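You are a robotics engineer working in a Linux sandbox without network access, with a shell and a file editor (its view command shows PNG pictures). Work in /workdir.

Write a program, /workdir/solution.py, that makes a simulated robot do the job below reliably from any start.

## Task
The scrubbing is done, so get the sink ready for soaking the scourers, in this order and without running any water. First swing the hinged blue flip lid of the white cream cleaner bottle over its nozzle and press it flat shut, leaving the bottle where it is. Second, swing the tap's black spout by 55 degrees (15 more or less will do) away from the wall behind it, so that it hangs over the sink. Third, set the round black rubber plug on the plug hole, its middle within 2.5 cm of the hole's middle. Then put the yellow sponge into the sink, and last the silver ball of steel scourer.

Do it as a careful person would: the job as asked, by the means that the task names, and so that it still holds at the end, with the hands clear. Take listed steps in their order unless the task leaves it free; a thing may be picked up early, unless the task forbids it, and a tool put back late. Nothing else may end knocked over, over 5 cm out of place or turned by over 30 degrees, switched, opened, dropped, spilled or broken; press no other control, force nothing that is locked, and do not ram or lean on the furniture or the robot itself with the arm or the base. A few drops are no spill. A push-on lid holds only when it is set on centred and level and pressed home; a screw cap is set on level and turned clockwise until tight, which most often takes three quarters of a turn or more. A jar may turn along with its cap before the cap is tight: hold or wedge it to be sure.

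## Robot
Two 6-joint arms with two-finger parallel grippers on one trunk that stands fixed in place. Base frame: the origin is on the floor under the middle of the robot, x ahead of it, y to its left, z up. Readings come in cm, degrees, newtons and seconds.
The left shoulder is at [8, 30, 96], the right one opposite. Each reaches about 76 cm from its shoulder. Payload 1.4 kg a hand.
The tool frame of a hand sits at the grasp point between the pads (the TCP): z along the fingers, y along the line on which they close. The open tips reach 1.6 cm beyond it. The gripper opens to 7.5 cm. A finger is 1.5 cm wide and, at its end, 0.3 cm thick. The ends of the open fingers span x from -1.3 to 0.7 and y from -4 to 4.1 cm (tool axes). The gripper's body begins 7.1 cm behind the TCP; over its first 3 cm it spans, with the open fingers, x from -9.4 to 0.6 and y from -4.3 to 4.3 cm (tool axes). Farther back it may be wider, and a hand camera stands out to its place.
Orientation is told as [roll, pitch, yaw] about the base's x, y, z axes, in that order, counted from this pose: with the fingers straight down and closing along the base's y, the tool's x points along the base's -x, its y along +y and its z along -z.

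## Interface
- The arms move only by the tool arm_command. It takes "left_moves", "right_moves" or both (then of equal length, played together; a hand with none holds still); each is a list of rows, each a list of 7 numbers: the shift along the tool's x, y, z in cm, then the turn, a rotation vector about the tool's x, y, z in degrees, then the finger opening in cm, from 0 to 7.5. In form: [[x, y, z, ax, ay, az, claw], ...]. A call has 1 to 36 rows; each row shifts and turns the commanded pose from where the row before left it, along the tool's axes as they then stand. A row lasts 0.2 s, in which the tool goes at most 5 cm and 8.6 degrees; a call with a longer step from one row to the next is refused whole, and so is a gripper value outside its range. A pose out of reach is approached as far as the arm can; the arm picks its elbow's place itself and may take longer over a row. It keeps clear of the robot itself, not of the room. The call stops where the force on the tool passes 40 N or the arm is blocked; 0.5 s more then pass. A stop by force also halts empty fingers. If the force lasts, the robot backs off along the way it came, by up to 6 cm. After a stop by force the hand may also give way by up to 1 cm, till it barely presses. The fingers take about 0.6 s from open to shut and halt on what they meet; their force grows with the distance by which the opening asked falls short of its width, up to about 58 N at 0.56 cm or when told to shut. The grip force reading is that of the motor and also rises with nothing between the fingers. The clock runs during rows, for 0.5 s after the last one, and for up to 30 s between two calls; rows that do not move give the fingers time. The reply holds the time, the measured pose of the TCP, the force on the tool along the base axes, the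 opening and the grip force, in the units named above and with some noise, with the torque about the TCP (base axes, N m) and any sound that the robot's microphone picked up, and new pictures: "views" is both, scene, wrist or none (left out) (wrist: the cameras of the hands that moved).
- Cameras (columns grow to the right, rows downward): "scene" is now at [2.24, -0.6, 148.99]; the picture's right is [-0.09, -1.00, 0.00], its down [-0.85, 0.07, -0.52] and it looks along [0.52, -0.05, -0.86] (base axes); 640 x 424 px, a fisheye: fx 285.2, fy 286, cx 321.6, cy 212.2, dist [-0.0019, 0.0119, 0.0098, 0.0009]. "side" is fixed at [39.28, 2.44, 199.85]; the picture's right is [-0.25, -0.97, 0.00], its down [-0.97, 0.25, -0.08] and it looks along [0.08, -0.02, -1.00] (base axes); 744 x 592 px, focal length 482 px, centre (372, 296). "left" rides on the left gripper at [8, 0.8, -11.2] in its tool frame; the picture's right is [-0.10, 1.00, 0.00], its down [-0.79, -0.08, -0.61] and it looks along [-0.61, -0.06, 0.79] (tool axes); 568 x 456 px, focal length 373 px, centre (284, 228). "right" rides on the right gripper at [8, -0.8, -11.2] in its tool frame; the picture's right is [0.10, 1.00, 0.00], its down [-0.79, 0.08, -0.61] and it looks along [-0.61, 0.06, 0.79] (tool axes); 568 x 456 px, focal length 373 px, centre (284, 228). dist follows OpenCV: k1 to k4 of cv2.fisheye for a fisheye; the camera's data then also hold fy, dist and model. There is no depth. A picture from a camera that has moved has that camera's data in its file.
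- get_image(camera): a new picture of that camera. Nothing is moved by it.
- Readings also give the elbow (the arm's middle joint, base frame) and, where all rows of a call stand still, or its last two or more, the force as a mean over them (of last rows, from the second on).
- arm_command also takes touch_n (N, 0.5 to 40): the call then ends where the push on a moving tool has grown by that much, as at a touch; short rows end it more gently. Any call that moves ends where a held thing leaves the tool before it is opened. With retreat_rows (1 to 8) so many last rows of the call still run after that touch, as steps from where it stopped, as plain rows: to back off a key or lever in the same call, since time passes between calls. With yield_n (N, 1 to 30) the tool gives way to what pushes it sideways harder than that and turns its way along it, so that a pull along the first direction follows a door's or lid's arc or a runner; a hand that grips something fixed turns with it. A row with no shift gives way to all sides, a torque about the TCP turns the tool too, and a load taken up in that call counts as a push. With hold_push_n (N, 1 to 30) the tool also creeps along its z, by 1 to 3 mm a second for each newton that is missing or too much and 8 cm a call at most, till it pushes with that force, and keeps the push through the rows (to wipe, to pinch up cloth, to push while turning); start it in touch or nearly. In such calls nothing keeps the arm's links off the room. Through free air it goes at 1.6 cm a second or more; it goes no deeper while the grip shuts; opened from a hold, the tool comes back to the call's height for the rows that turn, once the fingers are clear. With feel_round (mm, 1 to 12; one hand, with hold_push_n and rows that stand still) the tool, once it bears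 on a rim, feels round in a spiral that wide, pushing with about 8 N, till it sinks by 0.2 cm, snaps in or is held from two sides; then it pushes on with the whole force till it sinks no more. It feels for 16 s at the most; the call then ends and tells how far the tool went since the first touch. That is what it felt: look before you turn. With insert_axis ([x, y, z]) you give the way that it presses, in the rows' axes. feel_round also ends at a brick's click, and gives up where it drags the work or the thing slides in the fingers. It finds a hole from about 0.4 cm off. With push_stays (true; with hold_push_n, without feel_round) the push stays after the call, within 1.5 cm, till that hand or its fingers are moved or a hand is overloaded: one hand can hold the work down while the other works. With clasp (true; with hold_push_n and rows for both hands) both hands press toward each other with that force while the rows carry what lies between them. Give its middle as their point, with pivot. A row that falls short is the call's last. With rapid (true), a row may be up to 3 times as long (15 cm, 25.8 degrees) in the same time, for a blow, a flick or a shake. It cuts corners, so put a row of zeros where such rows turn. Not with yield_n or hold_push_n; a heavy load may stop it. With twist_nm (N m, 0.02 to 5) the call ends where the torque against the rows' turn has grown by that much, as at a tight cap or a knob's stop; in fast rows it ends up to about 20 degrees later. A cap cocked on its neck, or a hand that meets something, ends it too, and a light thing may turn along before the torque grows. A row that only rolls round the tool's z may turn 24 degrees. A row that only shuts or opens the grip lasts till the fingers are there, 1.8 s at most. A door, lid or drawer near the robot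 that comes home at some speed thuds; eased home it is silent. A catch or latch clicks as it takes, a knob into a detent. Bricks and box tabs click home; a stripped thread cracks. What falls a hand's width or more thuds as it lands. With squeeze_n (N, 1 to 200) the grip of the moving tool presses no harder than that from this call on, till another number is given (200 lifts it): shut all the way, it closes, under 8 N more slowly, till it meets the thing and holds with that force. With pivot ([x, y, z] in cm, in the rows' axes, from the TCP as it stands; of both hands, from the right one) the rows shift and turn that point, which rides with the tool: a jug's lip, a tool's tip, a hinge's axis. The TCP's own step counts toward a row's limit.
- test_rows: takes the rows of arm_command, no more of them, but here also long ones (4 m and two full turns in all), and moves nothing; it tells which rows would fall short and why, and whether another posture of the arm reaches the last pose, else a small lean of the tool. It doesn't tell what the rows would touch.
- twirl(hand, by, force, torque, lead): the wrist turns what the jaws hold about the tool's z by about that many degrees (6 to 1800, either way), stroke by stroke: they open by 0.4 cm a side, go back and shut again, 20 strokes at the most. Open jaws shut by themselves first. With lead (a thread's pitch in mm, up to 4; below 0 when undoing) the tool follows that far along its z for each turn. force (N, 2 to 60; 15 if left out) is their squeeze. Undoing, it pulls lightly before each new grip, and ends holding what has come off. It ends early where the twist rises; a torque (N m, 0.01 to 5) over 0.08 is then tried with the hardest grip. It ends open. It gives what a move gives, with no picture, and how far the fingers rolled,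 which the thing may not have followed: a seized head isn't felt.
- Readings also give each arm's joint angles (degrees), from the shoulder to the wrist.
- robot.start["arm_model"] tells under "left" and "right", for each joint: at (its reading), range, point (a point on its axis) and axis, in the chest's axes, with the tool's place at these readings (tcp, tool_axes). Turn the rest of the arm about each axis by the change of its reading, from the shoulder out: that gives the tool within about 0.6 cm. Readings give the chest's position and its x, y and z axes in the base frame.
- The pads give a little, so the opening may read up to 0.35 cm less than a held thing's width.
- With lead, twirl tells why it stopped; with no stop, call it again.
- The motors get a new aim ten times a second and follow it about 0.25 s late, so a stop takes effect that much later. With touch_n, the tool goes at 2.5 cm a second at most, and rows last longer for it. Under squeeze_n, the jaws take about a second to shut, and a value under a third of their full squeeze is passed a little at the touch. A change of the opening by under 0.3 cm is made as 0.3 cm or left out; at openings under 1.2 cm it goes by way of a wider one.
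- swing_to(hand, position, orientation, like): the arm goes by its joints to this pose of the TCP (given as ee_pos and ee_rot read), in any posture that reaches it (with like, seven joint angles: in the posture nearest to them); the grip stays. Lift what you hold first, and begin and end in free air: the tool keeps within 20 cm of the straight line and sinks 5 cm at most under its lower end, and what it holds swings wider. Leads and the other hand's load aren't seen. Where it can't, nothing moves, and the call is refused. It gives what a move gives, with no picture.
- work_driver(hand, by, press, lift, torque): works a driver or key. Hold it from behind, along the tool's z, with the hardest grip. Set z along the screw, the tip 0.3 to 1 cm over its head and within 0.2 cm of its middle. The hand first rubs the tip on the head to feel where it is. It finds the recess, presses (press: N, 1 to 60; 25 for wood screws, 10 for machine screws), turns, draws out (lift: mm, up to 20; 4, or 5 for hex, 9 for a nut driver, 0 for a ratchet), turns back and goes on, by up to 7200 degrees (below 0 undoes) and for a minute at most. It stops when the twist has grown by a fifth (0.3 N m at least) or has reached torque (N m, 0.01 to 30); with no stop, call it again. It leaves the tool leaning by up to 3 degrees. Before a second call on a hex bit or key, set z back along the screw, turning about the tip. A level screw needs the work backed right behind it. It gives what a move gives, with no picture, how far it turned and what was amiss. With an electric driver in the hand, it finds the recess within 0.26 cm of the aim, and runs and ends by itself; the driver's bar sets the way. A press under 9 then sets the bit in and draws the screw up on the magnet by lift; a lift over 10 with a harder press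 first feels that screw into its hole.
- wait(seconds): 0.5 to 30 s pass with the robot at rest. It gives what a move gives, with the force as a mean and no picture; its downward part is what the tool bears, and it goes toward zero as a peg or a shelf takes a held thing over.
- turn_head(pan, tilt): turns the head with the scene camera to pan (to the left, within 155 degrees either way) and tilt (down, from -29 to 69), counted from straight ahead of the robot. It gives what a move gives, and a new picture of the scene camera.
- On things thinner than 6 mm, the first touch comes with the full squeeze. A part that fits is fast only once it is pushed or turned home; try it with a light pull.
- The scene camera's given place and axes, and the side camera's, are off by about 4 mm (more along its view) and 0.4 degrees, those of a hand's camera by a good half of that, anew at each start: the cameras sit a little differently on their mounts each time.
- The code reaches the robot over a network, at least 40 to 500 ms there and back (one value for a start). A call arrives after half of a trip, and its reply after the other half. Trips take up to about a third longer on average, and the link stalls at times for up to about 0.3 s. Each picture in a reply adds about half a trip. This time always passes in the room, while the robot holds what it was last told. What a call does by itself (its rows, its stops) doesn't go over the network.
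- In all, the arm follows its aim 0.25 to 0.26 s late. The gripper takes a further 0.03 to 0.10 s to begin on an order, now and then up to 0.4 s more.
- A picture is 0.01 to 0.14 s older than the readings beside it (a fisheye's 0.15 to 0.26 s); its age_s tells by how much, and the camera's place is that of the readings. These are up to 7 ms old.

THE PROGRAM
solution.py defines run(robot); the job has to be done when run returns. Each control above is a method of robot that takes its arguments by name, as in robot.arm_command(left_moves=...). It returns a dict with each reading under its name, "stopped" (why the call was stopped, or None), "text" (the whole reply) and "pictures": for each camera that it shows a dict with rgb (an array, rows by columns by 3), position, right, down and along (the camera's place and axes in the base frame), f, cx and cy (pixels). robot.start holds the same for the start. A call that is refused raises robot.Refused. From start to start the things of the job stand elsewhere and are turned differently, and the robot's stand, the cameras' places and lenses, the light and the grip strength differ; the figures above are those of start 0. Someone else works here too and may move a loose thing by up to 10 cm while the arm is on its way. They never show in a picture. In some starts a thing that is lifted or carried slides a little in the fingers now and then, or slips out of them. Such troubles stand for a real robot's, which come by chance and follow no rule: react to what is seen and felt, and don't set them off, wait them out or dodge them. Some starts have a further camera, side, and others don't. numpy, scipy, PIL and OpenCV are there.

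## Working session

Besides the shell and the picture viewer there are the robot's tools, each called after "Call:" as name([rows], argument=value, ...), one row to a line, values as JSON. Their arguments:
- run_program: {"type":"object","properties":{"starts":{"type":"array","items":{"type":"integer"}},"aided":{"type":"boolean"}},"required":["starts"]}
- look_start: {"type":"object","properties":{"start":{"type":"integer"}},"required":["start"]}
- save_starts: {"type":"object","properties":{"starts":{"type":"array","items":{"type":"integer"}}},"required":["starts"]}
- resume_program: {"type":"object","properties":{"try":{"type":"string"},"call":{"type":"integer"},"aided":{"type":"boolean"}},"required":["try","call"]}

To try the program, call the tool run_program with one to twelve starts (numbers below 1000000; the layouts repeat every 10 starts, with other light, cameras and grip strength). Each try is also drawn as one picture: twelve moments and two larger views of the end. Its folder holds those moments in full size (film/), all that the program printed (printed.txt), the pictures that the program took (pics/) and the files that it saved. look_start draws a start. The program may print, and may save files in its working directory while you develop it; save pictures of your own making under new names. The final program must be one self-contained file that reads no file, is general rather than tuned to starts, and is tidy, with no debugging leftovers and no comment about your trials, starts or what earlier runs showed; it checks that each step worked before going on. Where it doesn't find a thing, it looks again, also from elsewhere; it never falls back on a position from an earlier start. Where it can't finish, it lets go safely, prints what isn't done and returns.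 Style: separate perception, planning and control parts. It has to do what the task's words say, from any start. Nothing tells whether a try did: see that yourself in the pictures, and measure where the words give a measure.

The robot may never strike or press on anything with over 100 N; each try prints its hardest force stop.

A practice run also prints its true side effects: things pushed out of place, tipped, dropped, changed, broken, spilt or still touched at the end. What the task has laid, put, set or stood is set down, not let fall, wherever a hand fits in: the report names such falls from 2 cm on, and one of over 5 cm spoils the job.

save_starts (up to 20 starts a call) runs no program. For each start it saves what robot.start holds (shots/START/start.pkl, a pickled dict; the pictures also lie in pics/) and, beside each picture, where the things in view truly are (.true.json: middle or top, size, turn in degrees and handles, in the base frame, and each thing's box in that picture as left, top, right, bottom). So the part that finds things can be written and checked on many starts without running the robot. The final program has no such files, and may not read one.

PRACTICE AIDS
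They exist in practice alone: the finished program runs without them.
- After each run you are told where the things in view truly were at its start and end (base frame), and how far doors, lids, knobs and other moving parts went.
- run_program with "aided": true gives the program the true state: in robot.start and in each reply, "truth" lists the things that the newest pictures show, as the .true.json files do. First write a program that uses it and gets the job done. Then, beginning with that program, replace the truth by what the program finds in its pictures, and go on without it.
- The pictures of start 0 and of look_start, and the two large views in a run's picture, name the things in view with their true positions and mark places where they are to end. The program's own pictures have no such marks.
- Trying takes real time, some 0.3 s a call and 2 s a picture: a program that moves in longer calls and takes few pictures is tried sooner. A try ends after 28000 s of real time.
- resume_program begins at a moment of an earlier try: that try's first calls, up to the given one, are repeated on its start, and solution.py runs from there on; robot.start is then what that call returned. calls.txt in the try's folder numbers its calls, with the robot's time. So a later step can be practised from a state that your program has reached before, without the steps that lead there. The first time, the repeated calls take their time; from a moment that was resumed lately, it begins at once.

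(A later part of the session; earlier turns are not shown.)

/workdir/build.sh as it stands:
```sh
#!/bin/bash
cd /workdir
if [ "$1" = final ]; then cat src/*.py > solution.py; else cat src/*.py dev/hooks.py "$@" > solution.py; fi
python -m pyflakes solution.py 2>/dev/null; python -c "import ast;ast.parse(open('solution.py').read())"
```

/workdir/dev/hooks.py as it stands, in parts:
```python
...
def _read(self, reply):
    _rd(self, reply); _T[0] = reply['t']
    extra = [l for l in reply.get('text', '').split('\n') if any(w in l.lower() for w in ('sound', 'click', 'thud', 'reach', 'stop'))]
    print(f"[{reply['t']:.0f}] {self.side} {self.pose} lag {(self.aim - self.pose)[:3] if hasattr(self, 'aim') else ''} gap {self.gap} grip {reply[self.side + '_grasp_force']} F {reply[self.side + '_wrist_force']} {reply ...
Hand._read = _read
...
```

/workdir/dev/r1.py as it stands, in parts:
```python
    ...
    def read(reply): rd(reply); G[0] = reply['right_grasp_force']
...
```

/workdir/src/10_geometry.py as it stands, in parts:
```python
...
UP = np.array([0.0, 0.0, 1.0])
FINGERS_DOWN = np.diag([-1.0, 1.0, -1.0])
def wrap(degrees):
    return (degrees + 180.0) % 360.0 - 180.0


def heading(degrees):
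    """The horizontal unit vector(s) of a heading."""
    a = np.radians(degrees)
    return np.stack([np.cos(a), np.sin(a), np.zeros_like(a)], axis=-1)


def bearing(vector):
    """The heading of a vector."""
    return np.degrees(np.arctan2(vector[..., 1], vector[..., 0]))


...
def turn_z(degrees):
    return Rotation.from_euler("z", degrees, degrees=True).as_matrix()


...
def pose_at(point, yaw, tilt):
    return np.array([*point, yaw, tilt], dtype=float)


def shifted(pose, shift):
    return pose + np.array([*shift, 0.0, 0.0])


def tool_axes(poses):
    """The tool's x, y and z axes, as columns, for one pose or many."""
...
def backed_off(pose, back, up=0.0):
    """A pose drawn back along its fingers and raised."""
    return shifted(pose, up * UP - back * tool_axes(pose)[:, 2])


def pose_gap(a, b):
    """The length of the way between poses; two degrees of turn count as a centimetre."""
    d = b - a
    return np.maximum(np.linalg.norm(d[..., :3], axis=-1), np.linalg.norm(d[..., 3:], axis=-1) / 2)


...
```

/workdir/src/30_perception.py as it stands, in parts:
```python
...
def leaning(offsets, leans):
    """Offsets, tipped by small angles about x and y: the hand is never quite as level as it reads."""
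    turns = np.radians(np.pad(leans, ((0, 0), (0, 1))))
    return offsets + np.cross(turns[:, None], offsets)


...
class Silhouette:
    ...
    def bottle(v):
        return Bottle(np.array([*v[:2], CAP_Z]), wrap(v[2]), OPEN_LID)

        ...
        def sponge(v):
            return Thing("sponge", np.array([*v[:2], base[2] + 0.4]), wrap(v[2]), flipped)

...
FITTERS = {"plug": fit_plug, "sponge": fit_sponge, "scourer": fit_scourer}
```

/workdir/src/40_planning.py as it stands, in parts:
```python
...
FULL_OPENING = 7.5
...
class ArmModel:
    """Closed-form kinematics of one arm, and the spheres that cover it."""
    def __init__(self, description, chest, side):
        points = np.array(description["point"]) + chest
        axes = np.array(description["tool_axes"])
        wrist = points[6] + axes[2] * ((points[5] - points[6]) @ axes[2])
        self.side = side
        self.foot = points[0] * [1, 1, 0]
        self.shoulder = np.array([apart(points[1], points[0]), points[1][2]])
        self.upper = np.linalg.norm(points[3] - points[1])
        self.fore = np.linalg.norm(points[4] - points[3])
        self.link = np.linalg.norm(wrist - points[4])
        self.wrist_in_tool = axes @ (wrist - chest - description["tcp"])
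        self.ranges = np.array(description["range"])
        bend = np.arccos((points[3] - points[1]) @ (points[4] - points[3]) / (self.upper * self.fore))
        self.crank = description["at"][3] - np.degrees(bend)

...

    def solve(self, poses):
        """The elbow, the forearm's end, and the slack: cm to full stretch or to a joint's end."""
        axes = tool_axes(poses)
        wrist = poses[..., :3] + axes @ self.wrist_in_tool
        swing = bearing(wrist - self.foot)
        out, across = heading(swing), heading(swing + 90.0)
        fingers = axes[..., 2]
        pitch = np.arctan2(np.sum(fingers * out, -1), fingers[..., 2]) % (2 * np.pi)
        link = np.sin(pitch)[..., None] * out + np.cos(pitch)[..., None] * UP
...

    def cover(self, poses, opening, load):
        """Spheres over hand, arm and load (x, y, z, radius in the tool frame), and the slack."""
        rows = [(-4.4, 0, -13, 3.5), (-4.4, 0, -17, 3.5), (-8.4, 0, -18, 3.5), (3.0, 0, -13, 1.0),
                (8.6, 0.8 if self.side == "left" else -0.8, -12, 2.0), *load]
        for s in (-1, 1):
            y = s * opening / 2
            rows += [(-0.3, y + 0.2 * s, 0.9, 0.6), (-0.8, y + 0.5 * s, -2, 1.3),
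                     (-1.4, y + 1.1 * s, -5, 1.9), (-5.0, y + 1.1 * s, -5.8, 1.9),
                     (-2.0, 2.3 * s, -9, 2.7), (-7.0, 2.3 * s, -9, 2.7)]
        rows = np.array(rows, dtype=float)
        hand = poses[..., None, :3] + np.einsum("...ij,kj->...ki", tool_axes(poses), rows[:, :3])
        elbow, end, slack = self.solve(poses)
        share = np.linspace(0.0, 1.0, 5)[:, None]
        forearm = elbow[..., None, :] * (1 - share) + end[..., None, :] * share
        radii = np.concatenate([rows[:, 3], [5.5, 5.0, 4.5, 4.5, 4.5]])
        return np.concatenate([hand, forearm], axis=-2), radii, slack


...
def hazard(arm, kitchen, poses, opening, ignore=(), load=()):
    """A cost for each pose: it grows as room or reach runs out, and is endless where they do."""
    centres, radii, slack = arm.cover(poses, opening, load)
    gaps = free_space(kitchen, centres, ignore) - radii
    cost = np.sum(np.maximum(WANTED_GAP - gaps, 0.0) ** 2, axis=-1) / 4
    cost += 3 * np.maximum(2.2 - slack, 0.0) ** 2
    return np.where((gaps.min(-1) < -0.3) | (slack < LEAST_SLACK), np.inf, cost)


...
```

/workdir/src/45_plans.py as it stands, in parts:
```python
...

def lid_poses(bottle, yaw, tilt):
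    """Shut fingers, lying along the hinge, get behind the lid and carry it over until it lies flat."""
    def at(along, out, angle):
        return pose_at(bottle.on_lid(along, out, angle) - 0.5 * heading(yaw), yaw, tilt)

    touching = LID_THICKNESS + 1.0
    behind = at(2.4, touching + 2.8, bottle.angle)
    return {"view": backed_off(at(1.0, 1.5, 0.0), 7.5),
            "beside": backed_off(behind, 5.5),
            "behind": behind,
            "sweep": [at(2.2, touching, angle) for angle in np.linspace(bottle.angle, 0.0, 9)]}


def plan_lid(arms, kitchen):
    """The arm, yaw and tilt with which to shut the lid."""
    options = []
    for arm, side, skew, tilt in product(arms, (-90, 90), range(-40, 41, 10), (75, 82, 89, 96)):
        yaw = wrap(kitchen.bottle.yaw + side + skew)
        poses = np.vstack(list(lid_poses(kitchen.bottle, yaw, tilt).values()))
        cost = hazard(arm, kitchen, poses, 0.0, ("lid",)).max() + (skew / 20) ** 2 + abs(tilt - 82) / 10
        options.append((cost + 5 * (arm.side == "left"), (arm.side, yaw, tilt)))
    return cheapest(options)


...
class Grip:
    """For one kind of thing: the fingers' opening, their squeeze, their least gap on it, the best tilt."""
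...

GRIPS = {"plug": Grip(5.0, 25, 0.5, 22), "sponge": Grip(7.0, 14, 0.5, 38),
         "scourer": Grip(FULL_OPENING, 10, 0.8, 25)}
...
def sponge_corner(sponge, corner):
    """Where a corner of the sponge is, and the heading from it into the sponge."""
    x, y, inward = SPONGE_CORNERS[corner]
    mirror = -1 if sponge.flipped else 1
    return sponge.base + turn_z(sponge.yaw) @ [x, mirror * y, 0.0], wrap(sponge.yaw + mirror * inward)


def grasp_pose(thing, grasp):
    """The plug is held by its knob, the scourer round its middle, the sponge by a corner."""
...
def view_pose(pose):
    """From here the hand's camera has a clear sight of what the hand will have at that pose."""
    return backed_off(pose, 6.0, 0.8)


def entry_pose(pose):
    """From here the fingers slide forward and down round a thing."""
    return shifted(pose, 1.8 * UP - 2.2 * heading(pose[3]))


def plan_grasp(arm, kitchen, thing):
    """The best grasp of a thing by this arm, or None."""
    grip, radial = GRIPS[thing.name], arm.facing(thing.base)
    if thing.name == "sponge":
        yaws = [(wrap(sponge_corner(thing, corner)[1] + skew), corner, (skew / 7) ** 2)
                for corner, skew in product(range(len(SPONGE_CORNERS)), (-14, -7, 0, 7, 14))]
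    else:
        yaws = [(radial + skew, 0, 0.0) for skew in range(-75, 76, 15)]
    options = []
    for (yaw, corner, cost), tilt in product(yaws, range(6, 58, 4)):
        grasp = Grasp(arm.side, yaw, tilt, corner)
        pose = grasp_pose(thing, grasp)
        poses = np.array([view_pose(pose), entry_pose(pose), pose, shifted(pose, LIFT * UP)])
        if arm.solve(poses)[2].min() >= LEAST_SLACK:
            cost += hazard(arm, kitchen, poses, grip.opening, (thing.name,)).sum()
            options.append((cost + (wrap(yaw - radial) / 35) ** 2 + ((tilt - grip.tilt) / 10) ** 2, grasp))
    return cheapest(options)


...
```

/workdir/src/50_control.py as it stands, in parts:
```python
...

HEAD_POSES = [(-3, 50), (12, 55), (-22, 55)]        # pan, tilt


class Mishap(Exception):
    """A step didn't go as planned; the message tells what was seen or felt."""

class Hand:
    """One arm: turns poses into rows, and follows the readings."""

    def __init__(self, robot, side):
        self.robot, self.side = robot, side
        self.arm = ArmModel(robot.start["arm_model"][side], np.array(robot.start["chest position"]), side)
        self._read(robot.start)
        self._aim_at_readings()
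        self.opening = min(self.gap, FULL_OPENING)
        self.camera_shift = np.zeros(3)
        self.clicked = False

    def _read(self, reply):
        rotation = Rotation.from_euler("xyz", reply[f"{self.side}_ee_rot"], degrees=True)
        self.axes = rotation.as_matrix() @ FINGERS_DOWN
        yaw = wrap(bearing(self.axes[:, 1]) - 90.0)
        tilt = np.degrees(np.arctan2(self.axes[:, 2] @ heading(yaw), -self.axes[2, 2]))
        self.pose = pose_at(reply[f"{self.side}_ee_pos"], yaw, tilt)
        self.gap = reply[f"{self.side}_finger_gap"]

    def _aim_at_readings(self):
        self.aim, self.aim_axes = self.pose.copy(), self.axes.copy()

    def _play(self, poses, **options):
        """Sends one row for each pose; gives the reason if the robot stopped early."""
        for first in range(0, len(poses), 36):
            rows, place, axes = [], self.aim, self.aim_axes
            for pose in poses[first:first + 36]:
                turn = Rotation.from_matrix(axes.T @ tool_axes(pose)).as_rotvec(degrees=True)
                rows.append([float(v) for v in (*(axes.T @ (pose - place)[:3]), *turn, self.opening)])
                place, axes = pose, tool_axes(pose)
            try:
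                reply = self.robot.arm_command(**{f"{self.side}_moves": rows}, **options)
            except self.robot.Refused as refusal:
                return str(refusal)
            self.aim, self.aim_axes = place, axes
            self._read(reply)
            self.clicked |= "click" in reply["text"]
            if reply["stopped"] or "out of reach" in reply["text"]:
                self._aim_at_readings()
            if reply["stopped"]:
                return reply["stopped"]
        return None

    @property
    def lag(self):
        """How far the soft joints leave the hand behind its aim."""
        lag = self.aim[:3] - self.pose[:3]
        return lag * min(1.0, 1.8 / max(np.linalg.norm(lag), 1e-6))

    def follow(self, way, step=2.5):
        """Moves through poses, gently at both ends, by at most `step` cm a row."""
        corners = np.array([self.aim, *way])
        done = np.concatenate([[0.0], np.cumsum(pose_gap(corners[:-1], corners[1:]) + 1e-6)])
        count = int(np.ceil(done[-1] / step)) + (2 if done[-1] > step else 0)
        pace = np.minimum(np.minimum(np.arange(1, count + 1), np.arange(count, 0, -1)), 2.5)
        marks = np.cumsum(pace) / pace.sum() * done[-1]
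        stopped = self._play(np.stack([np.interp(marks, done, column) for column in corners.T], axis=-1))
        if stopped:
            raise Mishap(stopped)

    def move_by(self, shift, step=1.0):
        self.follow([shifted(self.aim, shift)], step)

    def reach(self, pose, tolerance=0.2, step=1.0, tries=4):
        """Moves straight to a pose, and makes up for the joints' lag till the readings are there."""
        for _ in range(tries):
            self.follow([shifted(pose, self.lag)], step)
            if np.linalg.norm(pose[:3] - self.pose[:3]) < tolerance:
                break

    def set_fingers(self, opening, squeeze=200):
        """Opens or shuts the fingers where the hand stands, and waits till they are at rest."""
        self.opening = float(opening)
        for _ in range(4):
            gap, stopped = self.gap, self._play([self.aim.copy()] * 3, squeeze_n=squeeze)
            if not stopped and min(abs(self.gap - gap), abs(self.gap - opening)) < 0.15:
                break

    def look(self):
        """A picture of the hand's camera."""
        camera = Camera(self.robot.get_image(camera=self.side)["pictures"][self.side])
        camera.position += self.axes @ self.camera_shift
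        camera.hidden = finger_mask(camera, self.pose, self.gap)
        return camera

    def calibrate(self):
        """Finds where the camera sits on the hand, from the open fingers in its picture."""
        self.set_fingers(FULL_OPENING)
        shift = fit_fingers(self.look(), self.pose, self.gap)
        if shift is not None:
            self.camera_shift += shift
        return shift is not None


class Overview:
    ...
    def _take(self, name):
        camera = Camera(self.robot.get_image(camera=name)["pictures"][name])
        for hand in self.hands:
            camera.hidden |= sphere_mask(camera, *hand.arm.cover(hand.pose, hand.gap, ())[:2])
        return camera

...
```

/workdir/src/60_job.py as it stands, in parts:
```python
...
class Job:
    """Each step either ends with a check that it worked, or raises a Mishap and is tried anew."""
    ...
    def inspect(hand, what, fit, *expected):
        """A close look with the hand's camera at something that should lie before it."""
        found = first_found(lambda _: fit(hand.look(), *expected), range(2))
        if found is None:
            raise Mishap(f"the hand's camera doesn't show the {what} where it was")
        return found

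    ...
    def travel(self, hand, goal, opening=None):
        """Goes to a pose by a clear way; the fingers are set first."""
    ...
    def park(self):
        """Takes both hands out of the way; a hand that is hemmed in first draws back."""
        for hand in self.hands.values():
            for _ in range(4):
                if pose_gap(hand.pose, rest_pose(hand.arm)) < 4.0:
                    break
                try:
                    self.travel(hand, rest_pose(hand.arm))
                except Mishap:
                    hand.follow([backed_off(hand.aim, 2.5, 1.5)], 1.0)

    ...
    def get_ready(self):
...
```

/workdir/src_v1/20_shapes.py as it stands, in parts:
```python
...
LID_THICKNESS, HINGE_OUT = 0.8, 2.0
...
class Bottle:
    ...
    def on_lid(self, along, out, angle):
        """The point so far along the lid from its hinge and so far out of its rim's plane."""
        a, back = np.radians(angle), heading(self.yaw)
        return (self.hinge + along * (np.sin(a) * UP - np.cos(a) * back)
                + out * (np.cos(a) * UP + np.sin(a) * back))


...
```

View /workdir/tmp/m.png

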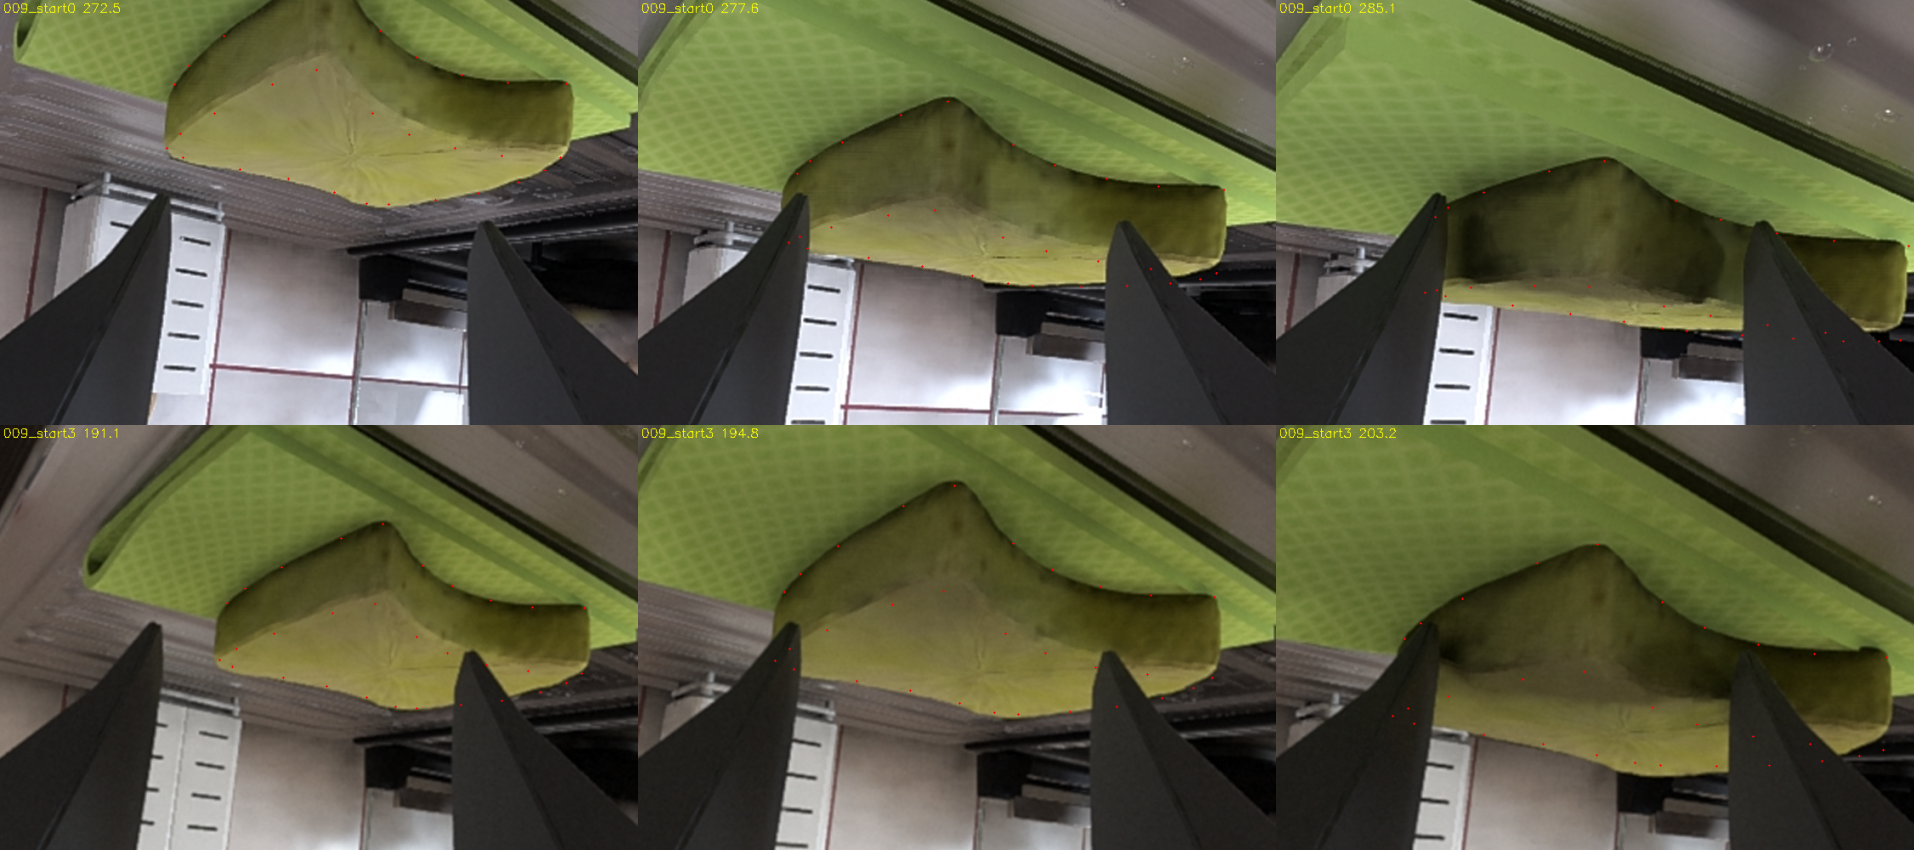

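```bash
cd /workdir && python - <<'E'
s=open('src/40_planning.py').read()
a=s.index('    def solve(self, poses):'); b=s.index('    def cover(self')
s=s[:a]+'''    def chain(self, poses):
        """The joints' angles; a point on the axis and the axis of the first four; the reach to spare."""
        axes = tool_axes(poses)
        wrist = poses[..., :3] + axes @ self.wrist_in_tool
        swing = bearing(wrist - self.foot)
        out, across = heading(swing), heading(swing + 90.0)
        fingers = axes[..., 2]
        pitch = np.arctan2(np.sum(fingers * out, -1), fingers[..., 2]) % (2 * np.pi)
        link = np.sin(pitch)[..., None] * out + np.cos(pitch)[..., None] * UP
        shoulder, end = self.foot + self.shoulder[0] * out + self.shoulder[1] * UP, wrist - self.link * link
        span = np.linalg.norm(end - shoulder, axis=-1)

        def corner(a, b, opposite):
            return np.arccos(np.clip((a ** 2 + b ** 2 - opposite ** 2) / (2 * a * b), -1, 1))

        lean = np.arctan2(np.sum((end - shoulder) * out, -1), (end - shoulder)[..., 2])
        lean -= corner(self.upper, span, self.fore)
        bend = np.pi - corner(self.upper, self.fore, span) + np.radians(self.crank)
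        nod = np.pi / 2 + np.arcsin(np.clip(np.sum(fingers * across, -1), -1, 1))
        roll = np.pi - np.arccos(np.clip(np.sum(np.cross(link, across) * axes[..., 0], -1), -1, 1))
        angles = np.degrees(np.stack([np.radians(swing), lean, bend, pitch - lean - bend, nod, roll], axis=-1))
        elbow = shoulder + self.upper * (np.sin(lean)[..., None] * out + np.cos(lean)[..., None] * UP)
        return (angles, np.stack([self.foot + 0 * end, shoulder, elbow, end], axis=-2),
                np.stack([UP + 0 * end, across, across, across], axis=-2), self.upper + self.fore - span)

    def slack(self, poses):
        """How far the arm is from full stretch in cm, or from a joint's end in steps of 5 degrees."""
        angles, _, _, spare = self.chain(poses)
        margins = np.minimum(angles - self.ranges[:, 0], self.ranges[:, 1] - angles)
        return np.minimum(spare, margins[..., 1:].min(axis=-1) / 5.0)

'''+s[b:]
s=s.replace('self.ranges = np.array(description["range"])','self.ranges = np.delete(description["range"], 2, axis=0)')
s=s.replace('''        elbow, end, slack = self.solve(poses)
        share = np.linspace(0.0, 1.0, 5)[:, None]
        forearm = elbow[..., None, :] * (1 - share) + end[..., None, :] * share''','''        joints, share = self.chain(poses)[1], np.linspace(0.0, 1.0, 5)[:, None]
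        forearm = joints[..., 2:3, :] * (1 - share) + joints[..., 3:, :] * share''')
s=s.replace('return np.concatenate([hand, forearm], axis=-2), radii, slack','return np.concatenate([hand, forearm], axis=-2), radii')
s=s.replace('in the tool frame), and the slack."""','in the tool frame)."""')
s=s.replace('    centres, radii, slack = arm.cover(poses, opening, load)\n','    (centres, radii), slack = arm.cover(poses, opening, load), arm.slack(poses)\n')
open('src/40_planning.py','w').write(s)

s=open('src/45_plans.py').read()
s=s.replace('arm.solve(poses)[2].min()','arm.slack(poses).min()')
a=s.index('def lid_poses'); b=s.index('def plan_lid')
s=s[:a]+'''def lid_poses(bottle, yaw, tilt):
    """Shut fingers, lying along the hinge, get behind the lid and carry it over until it lies flat.

    Their lower edge bears on the lid well away from the hinge, where a light push turns it.
    """
    back = heading(bottle.yaw)

    def at(angle):
        edge = bottle.on_lid(2.6, LID_THICKNESS, angle)
        return pose_at(edge + 1.3 * UP + 0.3 * back - 0.4 * heading(yaw), yaw, tilt)

    behind = shifted(at(bottle.angle), 2.8 * (back if bottle.angle > 70.0 else UP))
    return {"view": backed_off(shifted(at(0.0), 1.5 * back - 0.6 * UP), 7.5),
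            "beside": backed_off(behind, 5.0),
            "behind": behind,
            "sweep": [at(angle) for angle in np.linspace(bottle.angle, 0.0, 9)]}


'''+s[b:]
s=s.replace('''    return sponge.base + turn_z(sponge.yaw) @ [x, mirror * y, 0.0], wrap(sponge.yaw + mirror * inward)''',
'''    offset = leaning(np.array([[x, mirror * y, 0.0]]) @ turn_z(sponge.yaw).T, np.array([sponge.lean]))
    return sponge.base + offset[0, 0], wrap(sponge.yaw + mirror * inward)''')
s=s.replace('''    """From here the fingers slide forward and down round a thing."""
    return shifted(pose, 1.8 * UP - 2.2 * heading(pose[3]))''','''    """From here the fingers slide forward round a thing, so that they can't land on top of it."""
    return shifted(pose, 0.7 * UP - 2.8 * heading(pose[3]))''')
s=s.replace('"sponge": Grip(7.0,','"sponge": Grip(FULL_OPENING,')
open('src/45_plans.py','w').write(s)

s=open('src/50_control.py').read()
a=s.index('class Hand:'); b=s.index('    def look(self):')
s=s[:a]+'''class Hand:
    """One arm: turns poses into rows, and follows the readings.

    Friction keeps each soft joint behind its aim, so the aim leads the goal, joint by joint.
    """

    def __init__(self, robot, side):
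        self.robot, self.side = robot, side
        self.arm = ArmModel(robot.start["arm_model"][side], np.array(robot.start["chest position"]), side)
        self._read(robot.start)
        self._aim_at_readings()
        self.opening = min(self.gap, FULL_OPENING)
        self.camera_shift = np.zeros(3)
        self.clicked = False

    def _read(self, reply):
        rotation = Rotation.from_euler("xyz", reply[f"{self.side}_ee_rot"], degrees=True)
        self.axes = rotation.as_matrix() @ FINGERS_DOWN
        yaw = wrap(bearing(self.axes[:, 1]) - 90.0)
        tilt = np.degrees(np.arctan2(self.axes[:, 2] @ heading(yaw), -self.axes[2, 2]))
        self.pose = pose_at(reply[f"{self.side}_ee_pos"], yaw, tilt)
        self.gap, self.grip_force = reply[f"{self.side}_finger_gap"], reply[f"{self.side}_grasp_force"]

    def _aim_at_readings(self):
        self.goal, self.lead = self.pose.copy(), np.zeros(4)
        self.aim = (self.pose[:3].copy(), self.axes.copy())

    def _row_to(self, pose):
        """The row that takes the goal on to a pose."""
        angles, points, axes, _ = self.arm.chain(np.array([self.goal, pose]))
        self.lead = np.clip(self.lead + 8.0 * (angles[1] - angles[0])[:4], *JOINT_LAG)
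        turns = np.radians(self.lead)[:, None] * axes[1]
        aim = (pose[:3] + np.cross(turns, pose[:3] - points[1]).sum(axis=0),
               Rotation.from_rotvec(turns.sum(axis=0)).as_matrix() @ tool_axes(pose))
        shift = (aim[0] - self.aim[0]) @ self.aim[1]
        turn = Rotation.from_matrix(self.aim[1].T @ aim[1]).as_rotvec(degrees=True)
        self.goal, self.aim = pose, aim
        return [float(v) for v in (*shift, *turn, self.opening)]

    def _play(self, poses, **options):
        """Sends one row for each pose; gives the reason if the robot stopped early."""
        for first in range(0, len(poses), 36):
            before = self.goal, self.lead, self.aim
            rows = [self._row_to(pose) for pose in poses[first:first + 36]]
            try:
                reply = self.robot.arm_command(**{f"{self.side}_moves": rows}, **options)
            except self.robot.Refused as refusal:
                self.goal, self.lead, self.aim = before
                return str(refusal)
            self._read(reply)
            self.clicked |= "click" in reply["text"]
            if reply["stopped"] or "out of reach" in reply["text"]:
                self._aim_at_readings()
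            if reply["stopped"]:
                return reply["stopped"]
        return None

    @property
    def shortfall(self):
        """From where the hand is to where it should be."""
        return self.goal[:3] - self.pose[:3]

    def follow(self, way, step=2.5):
        """Moves through poses, gently at both ends, by at most `step` cm a row."""
        corners = np.array([self.goal, *way])
        done = np.concatenate([[0.0], np.cumsum(pose_gap(corners[:-1], corners[1:]) + 1e-6)])
        count = int(np.ceil(done[-1] / step)) + (2 if done[-1] > step else 0)
        pace = np.minimum(np.minimum(np.arange(1, count + 1), np.arange(count, 0, -1)), 2.5)
        marks = np.cumsum(pace) / pace.sum() * done[-1]
        stopped = self._play(np.stack([np.interp(marks, done, column) for column in corners.T], axis=-1))
        if stopped:
            raise Mishap(stopped)

    def move_by(self, shift, step=1.0):
        self.follow([shifted(self.goal, shift)], step)

    def reach(self, pose, tolerance=0.2, step=0.8):
        """Moves straight to a pose, and corrects what the readings then show to be amiss."""
        self.follow([pose], step)
        for _ in range(2):
            if np.linalg.norm(pose[:3] - self.pose[:3]) > tolerance:
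                self.follow([shifted(pose, np.clip(self.shortfall, -0.6, 0.6))], step)

    def set_fingers(self, opening, squeeze=200):
        """Opens or shuts the fingers where the hand stands, and waits till they are at rest."""
        self.opening = float(opening)
        for _ in range(4):
            gap, stopped = self.gap, self._play([self.goal] * 3, squeeze_n=squeeze)
            if not stopped and min(abs(self.gap - gap), abs(self.gap - opening)) < 0.15:
                break

'''+s[b:]
s=s.replace('HEAD_POSES = [(-3, 50), (12, 55), (-22, 55)]        # pan, tilt','''HEAD_POSES = [(-3, 50), (12, 55), (-22, 55)]        # pan, tilt
JOINT_LAG = np.array([[-0.25, -0.75, -0.5, -0.45],  # degrees by which the first four joints trail,
                      [0.25, 0.55, 0.5, 0.45]])     # going backward and going forward''')
s=s.replace('*hand.arm.cover(hand.pose, hand.gap, ())[:2]','*hand.arm.cover(hand.pose, hand.gap, ())')
open('src/50_control.py','w').write(s)
s=open('dev/hooks.py').read()
s=s.replace("lag {(self.aim - self.pose)[:3] if hasattr(self, 'aim') else ''}","short {self.shortfall if hasattr(self, 'goal') else ''}")
open('dev/hooks.py','w').write(s)
s=open('src/60_job.py').read()
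s=s.replace('hand.aim','hand.goal')
open('src/60_job.py','w').write(s)
E
cat > dev/r3.py <<'E'


def _run(robot):
    job = Job(robot); job.get_ready(); K = job.kitchen; h = job.hands['right']
    def touch(tag, ref):
        zs = []
        for i in range(14):
            h.move_by(-0.25 * UP); zs.append(h.pose[2] - ref)
            if h.shortfall[2] < -0.75: break
        print('TOUCH', tag, np.array(zs), 'tilt', h.pose[4])
        h.move_by(2.5 * UP)
    for name in ('plug', 'sponge', 'scourer'):
        thing = K.things[name]; grasp = plan_grasp(h.arm, K, thing); fit = FITTERS[name]
        job.travel(h, view_pose(grasp_pose(thing, grasp)), GRIPS[name].opening)
        thing = job.inspect(h, name, fit, thing, 3.0)
        h.reach(shifted(entry_pose(grasp_pose(thing, grasp)), 0.6 * UP))
        thing = job.inspect(h, name, fit, thing, 1.5)
        pose = grasp_pose(thing, grasp)
        print('FIT', name, thing, pose)
        if name == 'plug':
            h.reach(shifted(pose, 1.0 * UP)); touch('disc', thing.base[2])
            h.set_fingers(7.5); h.reach(shifted(pose, 1.0 * UP)); touch('counter at plug', thing.base[2])
        elif name == 'sponge':
            h.reach(shifted(pose, 0.8 * UP - 1.6 * heading(grasp.yaw))); touch('cloth', sponge_corner(thing, grasp.corner)[0][2])
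        else:
            h.reach(shifted(pose, 0.8 * UP - 2.6 * heading(grasp.yaw))); touch('counter at scourer', thing.base[2])
        h.follow([view_pose(pose)])
    job.park()
E
./build.sh dev/r3.py; python dev/p1.py | head -8
```

```text
0 drain [ 56.5 -23.7  71.8] lid ('right', 80.0, 82)
   plug [40.7  0.8 86.4] [(42, 26, 0, (array([0., 0.]), 37, 25), 3), (-55, 22, 0, None, None)] 1.7
   sponge [58.3  8.6 86.8] [(32, 42, 0, (array([ 9., -9.]), -18, 40), 3), (25, 42, 0, None, None)] 1.6
   scourer [37.5  9.5 86. ] [(51, 26, 0, (array([-5.,  9.]), 64, 25), 2), (-3, 34, 0, None, None)] 2.3
1 drain [ 56.5 -18.7  71.8] lid ('right', 80.0, 96)
   plug [46.9 17.3 86.4] [(64, 46, 0, (array([0., 0.]), 43, 45), 3), (-2, 6, 0, None, None)] 1.4
   sponge [58.3 13.6 86.8] [(32, 50, 0, (array([9., 9.]), 34, 50), 3), (32, 38, 0, (array([-7., -7.]), -82, 50), 4)] 2.2
   scourer [37.5 14.5 86. ] [(55, 30, 0, (array([ 9., -7.]), 4, 30), 3), (4, 34, 0, None, None)] 2.3
```

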